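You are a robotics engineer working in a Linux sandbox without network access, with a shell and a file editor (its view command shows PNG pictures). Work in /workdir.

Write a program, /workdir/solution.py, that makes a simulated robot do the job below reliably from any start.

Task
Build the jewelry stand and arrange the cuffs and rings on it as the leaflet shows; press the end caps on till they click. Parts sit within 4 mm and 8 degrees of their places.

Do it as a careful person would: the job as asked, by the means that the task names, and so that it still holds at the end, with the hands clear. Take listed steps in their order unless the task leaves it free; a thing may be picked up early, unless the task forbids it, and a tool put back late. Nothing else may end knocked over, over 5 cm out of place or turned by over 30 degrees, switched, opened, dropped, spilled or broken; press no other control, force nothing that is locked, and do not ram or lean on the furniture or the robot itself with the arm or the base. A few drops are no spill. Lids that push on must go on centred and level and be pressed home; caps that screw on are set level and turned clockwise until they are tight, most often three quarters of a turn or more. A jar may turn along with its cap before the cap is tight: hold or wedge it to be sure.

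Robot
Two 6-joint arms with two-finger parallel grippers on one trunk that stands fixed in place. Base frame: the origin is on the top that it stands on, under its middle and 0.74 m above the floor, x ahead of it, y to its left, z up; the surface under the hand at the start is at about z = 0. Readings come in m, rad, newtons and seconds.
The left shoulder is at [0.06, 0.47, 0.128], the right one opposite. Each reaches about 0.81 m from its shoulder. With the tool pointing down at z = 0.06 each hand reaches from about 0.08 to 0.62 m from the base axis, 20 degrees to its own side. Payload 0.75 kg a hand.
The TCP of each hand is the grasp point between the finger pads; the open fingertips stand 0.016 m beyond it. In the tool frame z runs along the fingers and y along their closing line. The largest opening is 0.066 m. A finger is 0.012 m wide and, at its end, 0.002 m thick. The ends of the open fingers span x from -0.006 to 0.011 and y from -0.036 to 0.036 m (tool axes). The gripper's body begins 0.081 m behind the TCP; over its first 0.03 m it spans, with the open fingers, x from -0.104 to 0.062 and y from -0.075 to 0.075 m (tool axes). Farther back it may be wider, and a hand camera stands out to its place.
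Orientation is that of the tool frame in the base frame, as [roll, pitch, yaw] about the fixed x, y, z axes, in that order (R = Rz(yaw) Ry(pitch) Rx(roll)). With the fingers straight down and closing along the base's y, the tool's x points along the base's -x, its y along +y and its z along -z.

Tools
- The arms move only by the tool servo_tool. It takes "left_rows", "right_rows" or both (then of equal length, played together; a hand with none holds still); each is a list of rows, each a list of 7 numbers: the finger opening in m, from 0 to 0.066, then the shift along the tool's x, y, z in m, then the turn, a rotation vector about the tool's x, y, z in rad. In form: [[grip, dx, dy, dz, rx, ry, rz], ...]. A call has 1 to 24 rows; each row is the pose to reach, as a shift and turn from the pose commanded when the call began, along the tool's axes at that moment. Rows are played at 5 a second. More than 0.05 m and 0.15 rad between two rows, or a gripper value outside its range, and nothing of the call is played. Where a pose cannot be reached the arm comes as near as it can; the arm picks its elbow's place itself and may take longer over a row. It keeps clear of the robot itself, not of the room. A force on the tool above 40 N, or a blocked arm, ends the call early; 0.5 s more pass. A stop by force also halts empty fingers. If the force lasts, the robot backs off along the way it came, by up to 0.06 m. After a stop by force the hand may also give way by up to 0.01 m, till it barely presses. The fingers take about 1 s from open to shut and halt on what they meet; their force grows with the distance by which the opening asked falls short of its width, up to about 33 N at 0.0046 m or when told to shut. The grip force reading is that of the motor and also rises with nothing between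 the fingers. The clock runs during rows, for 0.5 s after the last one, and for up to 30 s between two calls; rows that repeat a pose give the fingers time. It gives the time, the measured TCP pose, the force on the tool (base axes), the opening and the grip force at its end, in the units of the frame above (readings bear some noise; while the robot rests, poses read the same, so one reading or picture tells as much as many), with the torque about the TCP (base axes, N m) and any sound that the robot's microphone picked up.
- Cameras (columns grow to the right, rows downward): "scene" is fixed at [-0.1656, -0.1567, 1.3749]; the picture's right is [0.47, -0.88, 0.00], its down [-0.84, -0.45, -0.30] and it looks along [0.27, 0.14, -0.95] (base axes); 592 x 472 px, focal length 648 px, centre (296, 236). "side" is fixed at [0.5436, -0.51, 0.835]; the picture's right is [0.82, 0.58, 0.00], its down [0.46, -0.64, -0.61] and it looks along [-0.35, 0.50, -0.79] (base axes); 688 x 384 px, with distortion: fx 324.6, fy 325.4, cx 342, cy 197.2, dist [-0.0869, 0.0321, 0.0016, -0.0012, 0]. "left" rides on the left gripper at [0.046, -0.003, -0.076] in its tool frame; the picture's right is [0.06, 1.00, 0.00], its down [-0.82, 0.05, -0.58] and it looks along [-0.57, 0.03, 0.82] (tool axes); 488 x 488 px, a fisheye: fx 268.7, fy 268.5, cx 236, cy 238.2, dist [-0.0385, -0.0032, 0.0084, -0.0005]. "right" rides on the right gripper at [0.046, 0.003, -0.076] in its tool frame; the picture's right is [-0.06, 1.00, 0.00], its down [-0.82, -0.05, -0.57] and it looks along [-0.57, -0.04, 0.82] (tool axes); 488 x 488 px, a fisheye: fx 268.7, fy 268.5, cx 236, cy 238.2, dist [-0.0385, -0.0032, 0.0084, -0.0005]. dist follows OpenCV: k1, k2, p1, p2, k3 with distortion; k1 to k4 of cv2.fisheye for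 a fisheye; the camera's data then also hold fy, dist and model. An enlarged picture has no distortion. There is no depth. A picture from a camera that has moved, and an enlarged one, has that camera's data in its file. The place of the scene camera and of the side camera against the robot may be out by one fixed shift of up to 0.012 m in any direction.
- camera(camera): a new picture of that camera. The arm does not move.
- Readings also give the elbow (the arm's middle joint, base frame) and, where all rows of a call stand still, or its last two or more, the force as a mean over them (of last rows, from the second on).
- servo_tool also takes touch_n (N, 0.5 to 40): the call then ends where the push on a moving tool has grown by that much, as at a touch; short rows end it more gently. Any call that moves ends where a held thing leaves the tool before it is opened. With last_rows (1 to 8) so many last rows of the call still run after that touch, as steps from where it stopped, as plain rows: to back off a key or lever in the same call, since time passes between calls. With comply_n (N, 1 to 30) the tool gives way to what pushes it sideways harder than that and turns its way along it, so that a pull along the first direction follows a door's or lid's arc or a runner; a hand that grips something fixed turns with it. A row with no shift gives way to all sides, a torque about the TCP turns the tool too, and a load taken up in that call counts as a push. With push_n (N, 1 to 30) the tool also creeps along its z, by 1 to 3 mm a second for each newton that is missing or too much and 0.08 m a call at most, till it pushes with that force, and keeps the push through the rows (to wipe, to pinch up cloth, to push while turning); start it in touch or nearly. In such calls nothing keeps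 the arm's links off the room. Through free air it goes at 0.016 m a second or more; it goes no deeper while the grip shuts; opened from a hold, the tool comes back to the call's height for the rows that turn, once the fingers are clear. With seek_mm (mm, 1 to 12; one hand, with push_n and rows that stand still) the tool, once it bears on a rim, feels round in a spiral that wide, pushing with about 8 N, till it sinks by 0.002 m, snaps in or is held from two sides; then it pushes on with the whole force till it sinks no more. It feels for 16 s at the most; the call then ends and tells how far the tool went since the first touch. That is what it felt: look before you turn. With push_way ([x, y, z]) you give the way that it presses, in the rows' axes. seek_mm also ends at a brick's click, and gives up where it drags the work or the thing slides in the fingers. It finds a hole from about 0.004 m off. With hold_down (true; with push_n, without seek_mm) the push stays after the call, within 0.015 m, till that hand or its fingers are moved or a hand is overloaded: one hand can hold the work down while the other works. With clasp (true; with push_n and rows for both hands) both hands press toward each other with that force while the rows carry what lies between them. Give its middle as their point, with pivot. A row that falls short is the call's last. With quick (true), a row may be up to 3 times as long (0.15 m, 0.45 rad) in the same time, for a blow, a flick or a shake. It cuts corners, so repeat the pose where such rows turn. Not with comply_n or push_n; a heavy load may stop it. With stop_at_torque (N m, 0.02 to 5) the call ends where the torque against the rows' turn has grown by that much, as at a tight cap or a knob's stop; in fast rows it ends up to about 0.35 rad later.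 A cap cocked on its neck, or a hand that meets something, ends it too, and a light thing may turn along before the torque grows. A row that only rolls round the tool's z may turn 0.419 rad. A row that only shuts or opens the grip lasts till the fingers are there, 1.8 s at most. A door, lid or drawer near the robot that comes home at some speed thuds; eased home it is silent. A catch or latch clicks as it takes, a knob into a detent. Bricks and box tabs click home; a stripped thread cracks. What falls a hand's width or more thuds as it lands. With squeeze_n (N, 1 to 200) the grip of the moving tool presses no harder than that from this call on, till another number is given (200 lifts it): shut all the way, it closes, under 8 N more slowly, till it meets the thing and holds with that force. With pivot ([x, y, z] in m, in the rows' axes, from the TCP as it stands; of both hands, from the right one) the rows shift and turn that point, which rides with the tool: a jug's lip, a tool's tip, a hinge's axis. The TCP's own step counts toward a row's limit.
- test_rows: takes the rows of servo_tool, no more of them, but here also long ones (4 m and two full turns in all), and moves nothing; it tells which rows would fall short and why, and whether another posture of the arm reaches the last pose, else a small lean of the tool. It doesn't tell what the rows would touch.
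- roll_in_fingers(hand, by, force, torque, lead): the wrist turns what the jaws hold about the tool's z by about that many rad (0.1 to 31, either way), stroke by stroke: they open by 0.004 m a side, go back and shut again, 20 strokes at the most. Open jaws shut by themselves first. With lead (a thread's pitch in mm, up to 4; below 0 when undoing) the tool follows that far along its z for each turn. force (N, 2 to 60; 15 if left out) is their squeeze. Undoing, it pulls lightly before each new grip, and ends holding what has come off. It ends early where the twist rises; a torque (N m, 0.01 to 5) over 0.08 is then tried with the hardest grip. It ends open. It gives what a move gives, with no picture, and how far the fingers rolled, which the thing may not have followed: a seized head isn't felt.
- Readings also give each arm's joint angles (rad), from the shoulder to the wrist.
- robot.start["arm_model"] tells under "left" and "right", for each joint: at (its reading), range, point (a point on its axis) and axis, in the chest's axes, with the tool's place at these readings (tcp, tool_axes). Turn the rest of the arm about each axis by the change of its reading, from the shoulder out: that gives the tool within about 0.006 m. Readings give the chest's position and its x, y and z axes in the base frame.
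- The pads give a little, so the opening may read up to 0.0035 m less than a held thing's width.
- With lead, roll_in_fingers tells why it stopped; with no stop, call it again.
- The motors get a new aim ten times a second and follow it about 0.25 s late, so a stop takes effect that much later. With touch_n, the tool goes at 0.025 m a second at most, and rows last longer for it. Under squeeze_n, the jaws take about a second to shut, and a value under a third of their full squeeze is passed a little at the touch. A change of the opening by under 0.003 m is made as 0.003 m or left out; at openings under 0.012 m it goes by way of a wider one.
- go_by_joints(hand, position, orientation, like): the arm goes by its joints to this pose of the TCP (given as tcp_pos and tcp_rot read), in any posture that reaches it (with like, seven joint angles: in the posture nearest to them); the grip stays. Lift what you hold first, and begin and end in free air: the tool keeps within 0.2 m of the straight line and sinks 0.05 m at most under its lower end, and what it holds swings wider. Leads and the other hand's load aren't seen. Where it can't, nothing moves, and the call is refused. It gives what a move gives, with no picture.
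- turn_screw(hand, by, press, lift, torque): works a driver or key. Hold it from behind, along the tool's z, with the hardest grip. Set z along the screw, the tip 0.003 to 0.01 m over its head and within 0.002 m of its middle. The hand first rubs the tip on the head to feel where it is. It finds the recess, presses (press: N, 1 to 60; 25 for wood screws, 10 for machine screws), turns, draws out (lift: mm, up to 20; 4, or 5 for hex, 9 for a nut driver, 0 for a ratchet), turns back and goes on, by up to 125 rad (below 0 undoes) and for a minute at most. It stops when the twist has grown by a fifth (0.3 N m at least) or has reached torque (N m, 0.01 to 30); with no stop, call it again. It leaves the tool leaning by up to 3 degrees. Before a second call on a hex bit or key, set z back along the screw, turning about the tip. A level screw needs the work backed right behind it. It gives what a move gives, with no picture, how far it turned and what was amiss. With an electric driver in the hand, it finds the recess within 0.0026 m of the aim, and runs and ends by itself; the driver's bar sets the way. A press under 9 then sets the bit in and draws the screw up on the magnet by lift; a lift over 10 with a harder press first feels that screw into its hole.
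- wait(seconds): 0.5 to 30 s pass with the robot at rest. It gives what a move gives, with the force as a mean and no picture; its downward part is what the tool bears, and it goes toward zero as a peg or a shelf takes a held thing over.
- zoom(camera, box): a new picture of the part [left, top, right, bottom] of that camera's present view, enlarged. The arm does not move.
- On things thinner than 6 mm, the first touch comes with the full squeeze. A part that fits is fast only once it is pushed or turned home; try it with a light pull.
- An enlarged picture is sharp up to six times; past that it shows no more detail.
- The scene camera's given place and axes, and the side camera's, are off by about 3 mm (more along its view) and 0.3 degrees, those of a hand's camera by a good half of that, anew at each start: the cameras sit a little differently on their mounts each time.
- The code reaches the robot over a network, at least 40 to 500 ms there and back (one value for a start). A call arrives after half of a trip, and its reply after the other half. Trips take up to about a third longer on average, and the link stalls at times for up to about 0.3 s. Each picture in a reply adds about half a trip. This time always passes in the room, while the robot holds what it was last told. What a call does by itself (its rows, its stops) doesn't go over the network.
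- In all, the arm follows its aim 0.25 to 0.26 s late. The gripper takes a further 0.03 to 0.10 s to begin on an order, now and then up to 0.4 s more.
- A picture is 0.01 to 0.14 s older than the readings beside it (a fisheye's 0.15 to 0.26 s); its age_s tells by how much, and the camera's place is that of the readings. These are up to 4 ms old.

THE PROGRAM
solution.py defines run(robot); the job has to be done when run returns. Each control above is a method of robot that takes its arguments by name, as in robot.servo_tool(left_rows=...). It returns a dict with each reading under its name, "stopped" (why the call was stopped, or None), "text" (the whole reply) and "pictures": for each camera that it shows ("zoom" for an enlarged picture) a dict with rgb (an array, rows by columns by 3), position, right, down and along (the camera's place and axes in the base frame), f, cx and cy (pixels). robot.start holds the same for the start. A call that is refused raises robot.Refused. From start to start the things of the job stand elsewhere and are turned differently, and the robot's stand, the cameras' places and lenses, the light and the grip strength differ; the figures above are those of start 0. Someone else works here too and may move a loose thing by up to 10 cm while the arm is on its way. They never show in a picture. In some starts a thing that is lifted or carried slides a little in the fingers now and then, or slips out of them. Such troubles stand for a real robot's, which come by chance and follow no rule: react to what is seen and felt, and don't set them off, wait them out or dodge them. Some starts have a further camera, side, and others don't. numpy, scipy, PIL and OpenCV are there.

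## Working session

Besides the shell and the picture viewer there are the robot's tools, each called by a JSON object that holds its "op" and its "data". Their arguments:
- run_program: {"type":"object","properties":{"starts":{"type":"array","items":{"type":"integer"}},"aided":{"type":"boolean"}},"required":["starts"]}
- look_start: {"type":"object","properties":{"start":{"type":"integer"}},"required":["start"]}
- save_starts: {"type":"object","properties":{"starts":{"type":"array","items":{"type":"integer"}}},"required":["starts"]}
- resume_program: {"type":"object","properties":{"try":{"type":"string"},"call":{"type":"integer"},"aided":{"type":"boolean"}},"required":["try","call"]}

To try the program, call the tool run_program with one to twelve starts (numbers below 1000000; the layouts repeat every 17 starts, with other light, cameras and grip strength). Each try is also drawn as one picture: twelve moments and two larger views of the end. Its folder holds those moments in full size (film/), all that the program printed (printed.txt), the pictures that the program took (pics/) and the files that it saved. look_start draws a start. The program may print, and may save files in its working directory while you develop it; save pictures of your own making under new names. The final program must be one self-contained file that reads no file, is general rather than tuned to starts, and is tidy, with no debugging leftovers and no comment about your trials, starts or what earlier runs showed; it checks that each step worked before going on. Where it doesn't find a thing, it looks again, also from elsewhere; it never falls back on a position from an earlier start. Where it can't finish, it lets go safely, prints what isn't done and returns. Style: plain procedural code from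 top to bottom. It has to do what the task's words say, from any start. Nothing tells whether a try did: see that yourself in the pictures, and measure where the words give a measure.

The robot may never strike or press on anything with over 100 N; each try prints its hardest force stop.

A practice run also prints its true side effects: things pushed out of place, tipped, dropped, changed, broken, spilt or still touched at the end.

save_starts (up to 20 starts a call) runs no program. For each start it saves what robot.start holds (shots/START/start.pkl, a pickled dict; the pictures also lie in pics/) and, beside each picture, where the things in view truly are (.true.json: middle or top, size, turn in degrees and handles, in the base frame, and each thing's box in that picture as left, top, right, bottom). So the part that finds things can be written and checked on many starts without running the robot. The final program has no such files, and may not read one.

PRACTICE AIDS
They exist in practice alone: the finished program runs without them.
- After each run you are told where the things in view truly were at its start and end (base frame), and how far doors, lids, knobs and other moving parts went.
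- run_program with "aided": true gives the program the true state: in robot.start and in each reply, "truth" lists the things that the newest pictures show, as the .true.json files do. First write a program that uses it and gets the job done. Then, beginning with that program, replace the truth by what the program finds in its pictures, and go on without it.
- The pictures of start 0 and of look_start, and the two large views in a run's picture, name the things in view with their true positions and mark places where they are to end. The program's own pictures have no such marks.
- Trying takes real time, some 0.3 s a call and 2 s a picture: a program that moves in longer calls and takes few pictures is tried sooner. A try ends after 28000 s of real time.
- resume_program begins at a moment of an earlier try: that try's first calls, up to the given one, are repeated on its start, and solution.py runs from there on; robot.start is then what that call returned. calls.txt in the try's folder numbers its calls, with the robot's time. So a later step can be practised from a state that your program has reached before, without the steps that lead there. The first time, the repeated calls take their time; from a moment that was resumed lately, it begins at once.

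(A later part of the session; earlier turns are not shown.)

{"op": "run_program", "data": {"starts": [1054,1055,1056,1057,1058,1059,1060,1061,1062,1063,1064,1065], "aided": true}}

```text
start 1054: the program ran to its end; ended at 1703 s after 915 calls; force stops 1, the hardest at 63 N; side effects: none; picture: runs/030_start1054/film.png
truly, at the start (base frame, m): walnut upright middle [0.299, 0.368, 0.064], turned 59.0 degrees; walnut upright middle [0.433, 0.373, 0.064], turned 38.0 degrees; velvet bar middle [0.36, 0.305, 0.025], turned -90.0 degrees; gold cuff middle [0.356, -0.174, 0.033], turned -170.0 degrees; silver cuff middle [0.269, 0.055, 0.033], turned -164.0 degrees; black cuff middle [0.315, -0.197, 0.033], turned 0.0 degrees; teal cuff middle [0.17, -0.197, 0.028], turned 108.0 degrees; ring cone middle [0.45, -0.12, 0.047], turned -90.0 degrees; ring cone middle [0.45, -0.175, 0.047], turned -90.0 degrees; gold ring middle [0.335, -0.289, 0.014], turned -168.0 degrees; red ring middle [0.446, -0.309, 0.014], turned -136.0 degrees; silver ring middle [0.152, 0.01, 0.005], turned 13.0 degrees; green ring middle [0.173, -0.25, 0.005], turned -41.0 degrees; pink earring dish middle [0.251, 0.257, 0.022], turned -106.0 degrees; brass end cap middle [0.163, 0.239, 0.012], turned 133.0 degrees; brass end cap middle [0.216, 0.347, 0.016], turned 165.0 degrees
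truly, at the end (base frame, m): walnut upright middle [0.41, 0.145, 0.071], turned -90.0 degrees; walnut upright middle [0.41, -0.026, 0.071], turned -90.0 degrees; velvet bar middle [0.41, 0.059, 0.098], turned 90.0 degrees; gold cuff middle [0.409, 0.114, 0.093], turned -90.0 degrees; silver cuff middle [0.408, 0.078, 0.093], turned 90.0 degrees; black cuff middle [0.408, 0.042, 0.093], turned 90.0 degrees; teal cuff middle [0.409, 0.006, 0.093], turned -90.0 degrees; ring cone middle [0.333, -0.019, 0.049], turned -106.0 degrees; ring cone middle [0.333, 0.035, 0.049], turned -133.0 degrees; gold ring middle [0.333, 0.035, 0.034], turned 13.0 degrees; red ring middle [0.333, 0.034, 0.043], turned 74.0 degrees; silver ring middle [0.334, -0.02, 0.034], turned 23.0 degrees; green ring middle [0.333, -0.02, 0.043], turned -81.0 degrees; pink earring dish middle [0.339, 0.119, 0.029], turned -1.0 degrees; brass end cap middle [0.41, 0.145, 0.123], turned -90.0 degrees; brass end cap middle [0.41, -0.026, 0.123], turned -90.0 degrees
Setback: the left arm was stopped: stopped in row 3 (left hand): the force on the tool passed its limit at 63 N (the readings are from after the stop); the commanded pose is now the measured one
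Setback: the left hand has met something
Setback: the right arm was stopped: stopped in row 5 (right hand): the held thing left the tool; the commanded pose is now the measured one
Done: both caps clicked, and all parts are in their places.

start 1055: the program ran to its end; ended at 1351 s after 840 calls; force stops 0; side effects: none; picture: runs/030_start1055/film.png
truly, at the start (base frame, m): walnut upright middle [0.349, 0.213, 0.064], turned -122.0 degrees; walnut upright middle [0.28, 0.272, 0.027], turned 10.0 degrees; velvet bar middle [0.346, 0.354, 0.025], turned 159.0 degrees; gold cuff middle [0.318, -0.344, 0.033], turned 30.0 degrees; silver cuff middle [0.177, -0.214, 0.033], turned 162.0 degrees; black cuff middle [0.135, -0.065, 0.028], turned -109.0 degrees; teal cuff middle [0.134, -0.003, 0.028], turned 106.0 degrees; ring cone middle [0.4, -0.17, 0.047], turned -90.0 degrees; ring cone middle [0.4, -0.225, 0.047], turned -90.0 degrees; gold ring middle [0.02, -0.205, 0.005], turned -98.0 degrees; red ring middle [0.248, -0.162, 0.014], turned 28.0 degrees; silver ring middle [0.082, 0.099, 0.005], turned 54.0 degrees; green ring middle [0.17, -0.368, 0.014], turned -62.0 degrees; pink earring dish middle [0.103, -0.154, 0.013], turned 128.0 degrees; brass end cap middle [0.146, 0.262, 0.016], turned 21.0 degrees; brass end cap middle [0.174, 0.333, 0.016], turned 68.0 degrees
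truly, at the end (base frame, m): walnut upright middle [0.36, -0.076, 0.071], turned -90.0 degrees; walnut upright middle [0.36, 0.096, 0.071], turned -90.0 degrees; velvet bar middle [0.36, 0.01, 0.098], turned -90.0 degrees; gold cuff middle [0.358, 0.063, 0.093], turned -90.0 degrees; silver cuff middle [0.358, 0.029, 0.093], turned 90.0 degrees; black cuff middle [0.359, -0.009, 0.093], turned 90.0 degrees; teal cuff middle [0.359, -0.044, 0.093], turned 90.0 degrees; ring cone middle [0.283, -0.07, 0.049], turned -109.0 degrees; ring cone middle [0.283, -0.015, 0.049], turned -138.0 degrees; gold ring middle [0.282, -0.015, 0.034], turned 127.0 degrees; red ring middle [0.282, -0.015, 0.043], turned -122.0 degrees; silver ring middle [0.283, -0.069, 0.034], turned 9.0 degrees; green ring middle [0.282, -0.071, 0.043], turned 117.0 degrees; pink earring dish middle [0.289, 0.071, 0.029], turned -47.0 degrees; brass end cap middle [0.36, -0.076, 0.123], turned -90.0 degrees; brass end cap middle [0.36, 0.096, 0.123], turned 90.0 degrees
Setback: the left arm was stopped: stopped in row 7 (left hand): the held thing left the tool; the commanded pose is now the measured one
Setback: the right arm was stopped: stopped in row 7 (right hand): the held thing left the tool; the commanded pose is now the measured one
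Done: both caps clicked, and all parts are in their places.

start 1056: the program ran to its end; ended at 1790 s after 1032 calls; force stops 0; side effects: none; picture: runs/030_start1056/film.png
truly, at the start (base frame, m): walnut upright middle [0.275, 0.137, 0.064], turned -175.0 degrees; walnut upright middle [0.13, 0.296, 0.018], turned 81.0 degrees; velvet bar middle [0.385, 0.366, 0.025], turned 155.0 degrees; gold cuff middle [0.309, -0.203, 0.033], turned -24.0 degrees; silver cuff middle [0.156, 0.04, 0.024], turned -154.0 degrees; black cuff middle [0.461, -0.285, 0.033], turned -171.0 degrees; teal cuff middle [0.204, -0.237, 0.033], turned -178.0 degrees; ring cone middle [0.45, -0.17, 0.047], turned -90.0 degrees; ring cone middle [0.45, -0.225, 0.047], turned -90.0 degrees; gold ring middle [0.175, -0.395, 0.005], turned 69.0 degrees; red ring middle [0.099, -0.194, 0.005], turned -3.0 degrees; silver ring middle [0.172, -0.072, 0.005], turned 14.0 degrees; green ring middle [0.417, -0.222, 0.014], turned -85.0 degrees; pink earring dish middle [0.254, -0.081, 0.022], turned 86.0 degrees; brass end cap middle [0.375, 0.16, 0.016], turned 3.0 degrees; brass end cap middle [0.254, 0.335, 0.016], turned -17.0 degrees
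truly, at the end (base frame, m): walnut upright middle [0.41, -0.076, 0.071], turned 90.0 degrees; walnut upright middle [0.41, 0.096, 0.071], turned -90.0 degrees; velvet bar middle [0.411, 0.01, 0.098], turned -90.0 degrees; gold cuff middle [0.412, 0.065, 0.093], turned 90.0 degrees; silver cuff middle [0.411, 0.028, 0.093], turned -90.0 degrees; black cuff middle [0.412, -0.009, 0.093], turned -90.0 degrees; teal cuff middle [0.412, -0.045, 0.093], turned 90.0 degrees; ring cone middle [0.333, -0.07, 0.049], turned -107.0 degrees; ring cone middle [0.333, -0.015, 0.049], turned -135.0 degrees; gold ring middle [0.333, -0.015, 0.034], turned -155.0 degrees; red ring middle [0.334, -0.016, 0.043], turned -142.0 degrees; silver ring middle [0.333, -0.07, 0.034], turned -97.0 degrees; green ring middle [0.333, -0.071, 0.043], turned -129.0 degrees; pink earring dish middle [0.339, 0.069, 0.029], turned 117.0 degrees; brass end cap middle [0.41, 0.096, 0.123], turned 90.0 degrees; brass end cap middle [0.41, -0.076, 0.123], turned 90.0 degrees
Setback: the gold cap has slid too far in the fingers
Setback: the silver ring has slid too far in the fingers
Setback: no place to put the silver ring down
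Setback: no place to put the silver ring down
Setback: no place to put the silver ring down
Done: both caps clicked, and all parts are in their places.

start 1057: the program ran to its end; ended at 1956 s after 1269 calls; force stops 0; side effects: none; picture: runs/030_start1057/film.png
truly, at the start (base frame, m): walnut upright middle [0.442, 0.389, 0.064], turned -38.0 degrees; walnut upright middle [0.112, 0.279, 0.008], turned 19.0 degrees; velvet bar middle [0.36, 0.305, 0.025], turned -90.0 degrees; gold cuff middle [0.221, -0.003, 0.033], turned -130.0 degrees; silver cuff middle [0.415, -0.216, 0.033], turned -2.0 degrees; black cuff middle [0.277, -0.117, 0.033], turned -26.0 degrees; teal cuff middle [0.29, -0.263, 0.033], turned -90.0 degrees; ring cone middle [0.45, -0.12, 0.047], turned -90.0 degrees; ring cone middle [0.45, -0.175, 0.047], turned -90.0 degrees; gold ring middle [0.287, -0.344, 0.005], turned 177.0 degrees; red ring middle [0.292, -0.191, 0.014], turned 134.0 degrees; silver ring middle [0.188, -0.138, 0.014], turned 138.0 degrees; green ring middle [0.211, -0.296, 0.014], turned -177.0 degrees; pink earring dish middle [0.174, 0.17, 0.019], turned 153.0 degrees; brass end cap middle [0.209, 0.067, 0.016], turned 47.0 degrees; brass end cap middle [0.235, 0.323, 0.016], turned 81.0 degrees
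truly, at the end (base frame, m): walnut upright middle [0.409, -0.026, 0.071], turned -90.0 degrees; walnut upright middle [0.41, 0.146, 0.071], turned 90.0 degrees; velvet bar middle [0.409, 0.06, 0.098], turned 90.0 degrees; gold cuff middle [0.408, 0.114, 0.093], turned -90.0 degrees; silver cuff middle [0.409, 0.078, 0.093], turned -90.0 degrees; black cuff middle [0.409, 0.041, 0.093], turned 90.0 degrees; teal cuff middle [0.409, 0.006, 0.093], turned 90.0 degrees; ring cone middle [0.333, -0.02, 0.049], turned -108.0 degrees; ring cone middle [0.333, 0.035, 0.049], turned -125.0 degrees; gold ring middle [0.333, 0.035, 0.034], turned -79.0 degrees; red ring middle [0.333, 0.035, 0.043], turned -19.0 degrees; silver ring middle [0.332, -0.021, 0.034], turned -174.0 degrees; green ring middle [0.332, -0.021, 0.043], turned -131.0 degrees; pink earring dish middle [0.339, 0.12, 0.029], turned -59.0 degrees; brass end cap middle [0.409, -0.026, 0.123], turned 90.0 degrees; brass end cap middle [0.41, 0.146, 0.123], turned 90.0 degrees
solution.py:1919: UserWarning: Gimbal lock detected. Setting third angle to zero since it is not possible to uniquely determine all angles.
  f=globals()[name]; globals()[name]=lambda *a,**k:w(f,*a,**k)
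Setback: the left arm was stopped: stopped in row 7 (left hand): the held thing left the tool; the commanded pose is now the measured one
Done: both caps clicked, and all parts are in their places.

start 1058: the program ran to its end; ended at 1495 s after 912 calls; force stops 0; side effects: none; picture: runs/030_start1058/film.png
truly, at the start (base frame, m): walnut upright middle [0.352, 0.314, 0.064], turned 180.0 degrees; walnut upright middle [0.139, 0.313, 0.064], turned 119.0 degrees; velvet bar middle [0.233, 0.357, 0.025], turned 97.0 degrees; gold cuff middle [0.159, -0.194, 0.033], turned 13.0 degrees; silver cuff middle [0.163, -0.091, 0.033], turned -54.0 degrees; black cuff middle [0.383, -0.373, 0.033], turned 117.0 degrees; teal cuff middle [0.11, 0.024, 0.024], turned -22.0 degrees; ring cone middle [0.4, -0.17, 0.047], turned -90.0 degrees; ring cone middle [0.4, -0.225, 0.047], turned -90.0 degrees; gold ring middle [0.35, -0.165, 0.014], turned -117.0 degrees; red ring middle [0.121, -0.278, 0.005], turned 72.0 degrees; silver ring middle [0.2, -0.375, 0.014], turned 150.0 degrees; green ring middle [0.399, -0.278, 0.014], turned 88.0 degrees; pink earring dish middle [0.173, 0.112, 0.022], turned 119.0 degrees; brass end cap middle [0.095, -0.049, 0.007], turned 58.0 degrees; brass end cap middle [0.162, 0.229, 0.016], turned 143.0 degrees
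truly, at the end (base frame, m): walnut upright middle [0.36, 0.096, 0.071], turned 90.0 degrees; walnut upright middle [0.36, -0.076, 0.071], turned -90.0 degrees; velvet bar middle [0.359, 0.011, 0.098], turned -90.0 degrees; gold cuff middle [0.361, 0.063, 0.093], turned -90.0 degrees; silver cuff middle [0.361, 0.028, 0.093], turned -90.0 degrees; black cuff middle [0.361, -0.008, 0.093], turned 90.0 degrees; teal cuff middle [0.361, -0.045, 0.093], turned -90.0 degrees; ring cone middle [0.283, -0.07, 0.049], turned -103.0 degrees; ring cone middle [0.283, -0.015, 0.049], turned -137.0 degrees; gold ring middle [0.283, -0.015, 0.034], turned -39.0 degrees; red ring middle [0.283, -0.016, 0.043], turned 72.0 degrees; silver ring middle [0.283, -0.07, 0.034], turned -61.0 degrees; green ring middle [0.283, -0.07, 0.043], turned 134.0 degrees; pink earring dish middle [0.289, 0.069, 0.029], turned 15.0 degrees; brass end cap middle [0.36, -0.076, 0.123], turned 90.0 degrees; brass end cap middle [0.36, 0.096, 0.123], turned 90.0 degrees
Setback: the gold ring isn't where it was
Done: both caps clicked, and all parts are in their places.

start 1059: the program ran to its end; ended at 1402 s after 879 calls; force stops 0; side effects: none; picture: runs/030_start1059/film.png
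truly, at the start (base frame, m): walnut upright middle [0.122, 0.046, 0.008], turned -13.0 degrees; walnut upright middle [0.293, 0.215, 0.064], turned -56.0 degrees; velvet bar middle [0.252, 0.278, 0.025], turned -7.0 degrees; gold cuff middle [0.227, 0.037, 0.033], turned -9.0 degrees; silver cuff middle [0.222, -0.339, 0.028], turned -131.0 degrees; black cuff middle [0.459, -0.228, 0.033], turned 118.0 degrees; teal cuff middle [0.338, -0.309, 0.033], turned -66.0 degrees; ring cone middle [0.45, -0.12, 0.047], turned -90.0 degrees; ring cone middle [0.45, -0.175, 0.047], turned -90.0 degrees; gold ring middle [0.189, -0.259, 0.014], turned 12.0 degrees; red ring middle [0.3, -0.192, 0.014], turned 62.0 degrees; silver ring middle [0.134, 0.005, 0.005], turned -175.0 degrees; green ring middle [0.395, -0.158, 0.014], turned 162.0 degrees; pink earring dish middle [0.201, -0.182, 0.022], turned 24.0 degrees; brass end cap middle [0.214, -0.041, 0.016], turned -69.0 degrees; brass end cap middle [0.199, 0.367, 0.016], turned 51.0 degrees
truly, at the end (base frame, m): walnut upright middle [0.41, 0.146, 0.071], turned -90.0 degrees; walnut upright middle [0.41, -0.026, 0.071], turned -90.0 degrees; velvet bar middle [0.41, 0.061, 0.098], turned 90.0 degrees; gold cuff middle [0.409, 0.114, 0.093], turned -90.0 degrees; silver cuff middle [0.41, 0.076, 0.093], turned 91.0 degrees; black cuff middle [0.409, 0.042, 0.093], turned 90.0 degrees; teal cuff middle [0.409, 0.007, 0.093], turned 90.0 degrees; ring cone middle [0.333, -0.02, 0.049], turned -106.0 degrees; ring cone middle [0.333, 0.035, 0.049], turned -179.0 degrees; gold ring middle [0.333, 0.034, 0.034], turned 148.0 degrees; red ring middle [0.333, 0.035, 0.043], turned -102.0 degrees; silver ring middle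 [0.332, -0.02, 0.034], turned 124.0 degrees; green ring middle [0.333, -0.02, 0.043], turned -63.0 degrees; pink earring dish middle [0.339, 0.119, 0.029], turned 104.0 degrees; brass end cap middle [0.41, -0.026, 0.123], turned -90.0 degrees; brass end cap middle [0.41, 0.146, 0.123], turned 90.0 degrees
solution.py:1919: UserWarning: Gimbal lock detected. Setting third angle to zero since it is not possible to uniquely determine all angles.
  f=globals()[name]; globals()[name]=lambda *a,**k:w(f,*a,**k)
Done: both caps clicked, and all parts are in their places.

start 1060: the program ran to its end; ended at 3297 s after 2398 calls; force stops 0; side effects: none; picture: runs/030_start1060/film.png
truly, at the start (base frame, m): walnut upright middle [0.427, 0.283, 0.064], turned -153.0 degrees; walnut upright middle [0.327, 0.177, 0.064], turned -33.0 degrees; velvet bar middle [0.249, 0.298, 0.025], turned -175.0 degrees; gold cuff middle [0.149, -0.094, 0.024], turned -1.0 degrees; silver cuff middle [0.235, -0.365, 0.033], turned -17.0 degrees; black cuff middle [0.166, -0.328, 0.024], turned -174.0 degrees; teal cuff middle [0.165, -0.197, 0.024], turned -176.0 degrees; ring cone middle [0.45, -0.22, 0.047], turned -90.0 degrees; ring cone middle [0.45, -0.275, 0.047], turned -90.0 degrees; gold ring middle [0.213, 0.033, 0.014], turned 100.0 degrees; red ring middle [0.365, -0.304, 0.014], turned 108.0 degrees; silver ring middle [0.33, -0.405, 0.014], turned -25.0 degrees; green ring middle [0.347, -0.212, 0.014], turned -59.0 degrees; pink earring dish middle [0.191, 0.126, 0.022], turned 96.0 degrees; brass end cap middle [0.27, 0.122, 0.016], turned 104.0 degrees; brass end cap middle [0.195, 0.19, 0.016], turned 116.0 degrees
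truly, at the end (base frame, m): walnut upright middle [0.411, 0.045, 0.071], turned 90.0 degrees; walnut upright middle [0.411, -0.126, 0.071], turned -90.0 degrees; velvet bar middle [0.411, -0.041, 0.098], turned -90.0 degrees; gold cuff middle [0.41, 0.013, 0.093], turned -90.0 degrees; silver cuff middle [0.409, -0.024, 0.093], turned -90.0 degrees; black cuff middle [0.41, -0.058, 0.093], turned 90.0 degrees; teal cuff middle [0.409, -0.096, 0.093], turned -90.0 degrees; ring cone middle [0.333, -0.12, 0.049], turned -107.0 degrees; ring cone middle [0.333, -0.065, 0.049], turned -151.0 degrees; gold ring middle [0.333, -0.065, 0.034], turned 71.0 degrees; red ring middle [0.332, -0.065, 0.043], turned 152.0 degrees; silver ring middle [0.332, -0.121, 0.034], turned 137.0 degrees; green ring middle [0.333, -0.12, 0.043], turned 150.0 degrees; pink earring dish middle [0.339, 0.019, 0.029], turned -130.0 degrees; brass end cap middle [0.411, -0.126, 0.123], turned -90.0 degrees; brass end cap middle [0.411, 0.045, 0.123], turned -90.0 degrees
Setback: the gold cap isn't where it was
Setback: the gold cap doesn't go in
Setback: the gold cap doesn't go in
Setback: the gold cap doesn't go in
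Setback: the gold cap doesn't go in
Setback: the gold cap doesn't go in
Setback: the gold cap doesn't go in
Setback: the gold cap doesn't go in
Setback: the gold cap doesn't go in
Setback: no place to put the gold cap down
Setback: no place to put the gold cap down
Setback: no place to put the gold cap down
Setback: no way to take the silver ring
Done: both caps clicked, and all parts are in their places.

start 1061: the program ran to its end; ended at 1790 s after 977 calls; force stops 0; side effects: none; picture: runs/030_start1061/film.png
truly, at the start (base frame, m): walnut upright middle [0.276, 0.365, 0.064], turned 10.0 degrees; walnut upright middle [0.303, 0.233, 0.064], turned 35.0 degrees; velvet bar middle [0.192, 0.306, 0.025], turned 2.0 degrees; gold cuff middle [0.407, -0.285, 0.033], turned -151.0 degrees; silver cuff middle [0.239, -0.118, 0.033], turned 10.0 degrees; black cuff middle [0.314, -0.257, 0.033], turned -144.0 degrees; teal cuff middle [0.213, 0.07, 0.033], turned -171.0 degrees; ring cone middle [0.45, -0.12, 0.047], turned -90.0 degrees; ring cone middle [0.45, -0.175, 0.047], turned -90.0 degrees; gold ring middle [0.328, -0.342, 0.005], turned 117.0 degrees; red ring middle [0.172, -0.126, 0.005], turned -9.0 degrees; silver ring middle [0.473, -0.288, 0.014], turned 60.0 degrees; green ring middle [0.229, -0.337, 0.01], turned 149.0 degrees; pink earring dish middle [0.216, -0.043, 0.022], turned 28.0 degrees; brass end cap middle [0.163, 0.178, 0.012], turned 61.0 degrees; brass end cap middle [0.238, 0.367, 0.016], turned 10.0 degrees
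truly, at the end (base frame, m): walnut upright middle [0.41, 0.146, 0.071], turned -90.0 degrees; walnut upright middle [0.41, -0.026, 0.071], turned -90.0 degrees; velvet bar middle [0.411, 0.061, 0.098], turned 90.0 degrees; gold cuff middle [0.409, 0.114, 0.093], turned 90.0 degrees; silver cuff middle [0.408, 0.079, 0.093], turned -90.0 degrees; black cuff middle [0.409, 0.042, 0.093], turned 90.0 degrees; teal cuff middle [0.409, 0.005, 0.093], turned 90.0 degrees; ring cone middle [0.332, -0.02, 0.049], turned -107.0 degrees; ring cone middle [0.333, 0.035, 0.049], turned -139.0 degrees; gold ring middle [0.333, 0.035, 0.034], turned -136.0 degrees; red ring middle [0.332, 0.035, 0.043], turned 9.0 degrees; silver ring middle [0.332, -0.019, 0.034], turned 136.0 degrees; green ring middle [0.332, -0.02, 0.043], turned -81.0 degrees; pink earring dish middle [0.339, 0.119, 0.029], turned 75.0 degrees; brass end cap middle [0.41, 0.146, 0.123], turned 90.0 degrees; brass end cap middle [0.41, -0.026, 0.123], turned 90.0 degrees
Setback: the walnut upright isn't seen in the hand
Done: both caps clicked, and all parts are in their places.

start 1062: the program ran to its end; ended at 1463 s after 970 calls; force stops 0; side effects: none; picture: runs/030_start1062/film.png
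truly, at the start (base frame, m): walnut upright middle [0.105, 0.146, 0.008], turned 10.0 degrees; walnut upright middle [0.243, 0.083, 0.064], turned 108.0 degrees; velvet bar middle [0.36, 0.205, 0.025], turned -90.0 degrees; gold cuff middle [0.469, -0.393, 0.033], turned -165.0 degrees; silver cuff middle [0.308, -0.357, 0.033], turned 171.0 degrees; black cuff middle [0.289, -0.432, 0.028], turned 64.0 degrees; teal cuff middle [0.223, -0.246, 0.033], turned 145.0 degrees; ring cone middle [0.45, -0.22, 0.047], turned -90.0 degrees; ring cone middle [0.45, -0.275, 0.047], turned -90.0 degrees; gold ring middle [0.288, -0.196, 0.014], turned 69.0 degrees; red ring middle [0.212, -0.359, 0.014], turned 46.0 degrees; silver ring middle [0.232, -0.105, 0.014], turned -31.0 degrees; green ring middle [0.245, -0.179, 0.014], turned -46.0 degrees; pink earring dish middle [0.179, -0.041, 0.021], turned -168.0 degrees; brass end cap middle [0.311, 0.119, 0.016], turned 152.0 degrees; brass end cap middle [0.211, 0.27, 0.016], turned 101.0 degrees
truly, at the end (base frame, m): walnut upright middle [0.41, 0.046, 0.071], turned 90.0 degrees; walnut upright middle [0.41, -0.126, 0.071], turned 90.0 degrees; velvet bar middle [0.411, -0.039, 0.098], turned -90.0 degrees; gold cuff middle [0.411, 0.014, 0.093], turned -90.0 degrees; silver cuff middle [0.412, -0.021, 0.093], turned 90.0 degrees; black cuff middle [0.41, -0.058, 0.093], turned -90.0 degrees; teal cuff middle [0.411, -0.094, 0.093], turned -90.0 degrees; ring cone middle [0.333, -0.119, 0.049], turned -106.0 degrees; ring cone middle [0.333, -0.064, 0.049], turned -151.0 degrees; gold ring middle [0.333, -0.119, 0.034], turned 114.0 degrees; red ring middle [0.333, -0.065, 0.043], turned -32.0 degrees; silver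 ring middle [0.334, -0.065, 0.034], turned -149.0 degrees; green ring middle [0.333, -0.119, 0.043], turned 14.0 degrees; pink earring dish middle [0.339, 0.019, 0.029], turned -16.0 degrees; brass end cap middle [0.41, -0.126, 0.123], turned 90.0 degrees; brass end cap middle [0.41, 0.046, 0.123], turned -89.0 degrees
Done: both caps clicked, and all parts are in their places.

start 1063: the program ran to its end; ended at 2236 s after 1284 calls; force stops 0; side effects: none; picture: runs/030_start1063/film.png
truly, at the start (base frame, m): walnut upright middle [0.399, 0.326, 0.064], turned 176.0 degrees; walnut upright middle [0.454, 0.39, 0.064], turned 113.0 degrees; velvet bar middle [0.36, 0.305, 0.025], turned -90.0 degrees; gold cuff middle [0.23, -0.127, 0.033], turned -169.0 degrees; silver cuff middle [0.159, 0.025, 0.008], turned -53.0 degrees; black cuff middle [0.329, -0.306, 0.033], turned -164.0 degrees; teal cuff middle [0.469, -0.293, 0.033], turned 63.0 degrees; ring cone middle [0.45, -0.12, 0.047], turned -90.0 degrees; ring cone middle [0.45, -0.175, 0.047], turned -90.0 degrees; gold ring middle [0.22, 0.045, 0.014], turned 111.0 degrees; red ring middle [0.226, -0.319, 0.014], turned -104.0 degrees; silver ring middle [0.086, 0.007, 0.005], turned 105.0 degrees; green ring middle [0.465, -0.082, 0.014], turned 118.0 degrees; pink earring dish middle [0.2, 0.161, 0.022], turned 127.0 degrees; brass end cap middle [0.305, 0.239, 0.016], turned -54.0 degrees; brass end cap middle [0.226, 0.367, 0.016], turned 112.0 degrees
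truly, at the end (base frame, m): walnut upright middle [0.409, 0.146, 0.071], turned 90.0 degrees; walnut upright middle [0.41, -0.027, 0.071], turned 90.0 degrees; velvet bar middle [0.41, 0.058, 0.098], turned 90.0 degrees; gold cuff middle [0.411, 0.114, 0.093], turned -90.0 degrees; silver cuff middle [0.411, 0.081, 0.093], turned -91.0 degrees; black cuff middle [0.408, 0.043, 0.093], turned -90.0 degrees; teal cuff middle [0.412, 0.006, 0.093], turned 90.0 degrees; ring cone middle [0.333, -0.02, 0.049], turned -108.0 degrees; ring cone middle [0.333, 0.035, 0.049], turned -131.0 degrees; gold ring middle [0.333, 0.035, 0.034], turned 172.0 degrees; red ring middle [0.333, 0.035, 0.043], turned 52.0 degrees; silver ring middle [0.333, -0.02, 0.034], turned -163.0 degrees; green ring middle [0.332, -0.021, 0.043], turned 85.0 degrees; pink earring dish middle [0.34, 0.12, 0.029], turned 5.0 degrees; brass end cap middle [0.409, 0.146, 0.123], turned -90.0 degrees; brass end cap middle [0.41, -0.027, 0.123], turned -89.0 degrees
Setback: the left arm was stopped: stopped in row 9 (left hand): the held thing left the tool; the commanded pose is now the measured one
Setback: the right arm was stopped: stopped in row 16 (right hand): the held thing left the tool; the commanded pose is now the measured one
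solution.py:1919: UserWarning: Gimbal lock detected. Setting third angle to zero since it is not possible to uniquely determine all angles.
  f=globals()[name]; globals()[name]=lambda *a,**k:w(f,*a,**k)
Done: both caps clicked, and all parts are in their places.

start 1064: the program ran to its end; ended at 1788 s after 1130 calls; force stops 0; side effects: none; picture: runs/030_start1064/film.png
truly, at the start (base frame, m): walnut upright middle [0.305, 0.368, 0.064], turned 8.0 degrees; walnut upright middle [0.253, 0.068, 0.064], turned -11.0 degrees; velvet bar middle [0.171, 0.249, 0.023], turned -122.0 degrees; gold cuff middle [0.411, -0.394, 0.028], turned -169.0 degrees; silver cuff middle [0.282, -0.247, 0.033], turned 172.0 degrees; black cuff middle [0.297, -0.353, 0.033], turned 95.0 degrees; teal cuff middle [0.202, -0.049, 0.033], turned -134.0 degrees; ring cone middle [0.45, -0.17, 0.047], turned -90.0 degrees; ring cone middle [0.45, -0.225, 0.047], turned -90.0 degrees; gold ring middle [0.455, -0.298, 0.014], turned -44.0 degrees; red ring middle [0.221, -0.24, 0.014], turned -70.0 degrees; silver ring middle [0.335, -0.194, 0.014], turned -68.0 degrees; green ring middle [0.196, 0.019, 0.014], turned 24.0 degrees; pink earring dish middle [0.179, -0.144, 0.021], turned -74.0 degrees; brass end cap middle [0.161, 0.082, 0.007], turned -152.0 degrees; brass end cap middle [0.397, 0.37, 0.016], turned 171.0 degrees
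truly, at the end (base frame, m): walnut upright middle [0.41, 0.096, 0.071], turned 90.0 degrees; walnut upright middle [0.41, -0.076, 0.071], turned -90.0 degrees; velvet bar middle [0.411, 0.012, 0.098], turned 90.0 degrees; gold cuff middle [0.41, 0.063, 0.093], turned 90.0 degrees; silver cuff middle [0.411, 0.03, 0.093], turned 89.0 degrees; black cuff middle [0.411, -0.007, 0.093], turned -90.0 degrees; teal cuff middle [0.411, -0.044, 0.093], turned 90.0 degrees; ring cone middle [0.333, -0.07, 0.049], turned -109.0 degrees; ring cone middle [0.333, -0.015, 0.049], turned -141.0 degrees; gold ring middle [0.333, -0.015, 0.034], turned 0.0 degrees; red ring middle [0.333, -0.014, 0.043], turned -178.0 degrees; silver ring middle [0.332, -0.07, 0.034], turned 112.0 degrees; green ring middle [0.333, -0.07, 0.043], turned 92.0 degrees; pink earring dish middle [0.339, 0.07, 0.029], turned 135.0 degrees; brass end cap middle [0.41, 0.096, 0.123], turned -90.0 degrees; brass end cap middle [0.41, -0.076, 0.123], turned -90.0 degrees
Setback: the velvet bar isn't where it was
Setback: the right arm was stopped: stopped in row 7 (right hand): the held thing left the tool; the commanded pose is now the measured one
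Setback: the gold cap lies the other way round
Setback: the right arm was stopped: stopped in row 8 (right hand): the held thing left the tool; the commanded pose is now the measured one
solution.py:1919: UserWarning: Gimbal lock detected. Setting third angle to zero since it is not possible to uniquely determine all angles.
  f=globals()[name]; globals()[name]=lambda *a,**k:w(f,*a,**k)
Done: both caps clicked, and all parts are in their places.

start 1065: the program ran to its end; ended at 1293 s after 853 calls; force stops 0; side effects: none; picture: runs/030_start1065/film.png
truly, at the start (base frame, m): walnut upright middle [0.369, 0.489, 0.013], turned 90.0 degrees; walnut upright middle [0.275, 0.266, 0.064], turned -174.0 degrees; velvet bar middle [0.281, 0.394, 0.025], turned -97.0 degrees; gold cuff middle [0.415, -0.342, 0.028], turned -150.0 degrees; silver cuff middle [0.198, -0.087, 0.033], turned 149.0 degrees; black cuff middle [0.38, -0.105, 0.033], turned -136.0 degrees; teal cuff middle [0.349, -0.216, 0.033], turned 7.0 degrees; ring cone middle [0.45, -0.12, 0.047], turned -90.0 degrees; ring cone middle [0.45, -0.175, 0.047], turned -90.0 degrees; gold ring middle [0.426, -0.279, 0.014], turned 60.0 degrees; red ring middle [0.173, -0.239, 0.011], turned 94.0 degrees; silver ring middle [0.252, -0.003, 0.014], turned 142.0 degrees; green ring middle [0.224, -0.182, 0.014], turned 115.0 degrees; pink earring dish middle [0.21, 0.111, 0.022], turned 42.0 degrees; brass end cap middle [0.174, 0.23, 0.013], turned -140.0 degrees; brass end cap middle [0.221, 0.323, 0.016], turned -113.0 degrees
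truly, at the end (base frame, m): walnut upright middle [0.41, 0.146, 0.071], turned 90.0 degrees; walnut upright middle [0.411, -0.026, 0.071], turned -90.0 degrees; velvet bar middle [0.411, 0.06, 0.098], turned 90.0 degrees; gold cuff middle [0.411, 0.114, 0.093], turned 90.0 degrees; silver cuff middle [0.411, 0.077, 0.093], turned 90.0 degrees; black cuff middle [0.411, 0.044, 0.093], turned -90.0 degrees; teal cuff middle [0.411, 0.006, 0.093], turned 90.0 degrees; ring cone middle [0.333, -0.021, 0.049], turned -104.0 degrees; ring cone middle [0.333, 0.035, 0.049], turned -124.0 degrees; gold ring middle [0.333, 0.035, 0.034], turned -58.0 degrees; red ring middle [0.333, 0.036, 0.043], turned -54.0 degrees; silver ring middle [0.333, -0.02, 0.034], turned 112.0 degrees; green ring middle [0.333, -0.02, 0.043], turned -81.0 degrees; pink earring dish middle [0.339, 0.119, 0.029], turned 179.0 degrees; brass end cap middle [0.411, -0.026, 0.123], turned -90.0 degrees; brass end cap middle [0.41, 0.146, 0.123], turned -90.0 degrees
Done: both caps clicked, and all parts are in their places.
```

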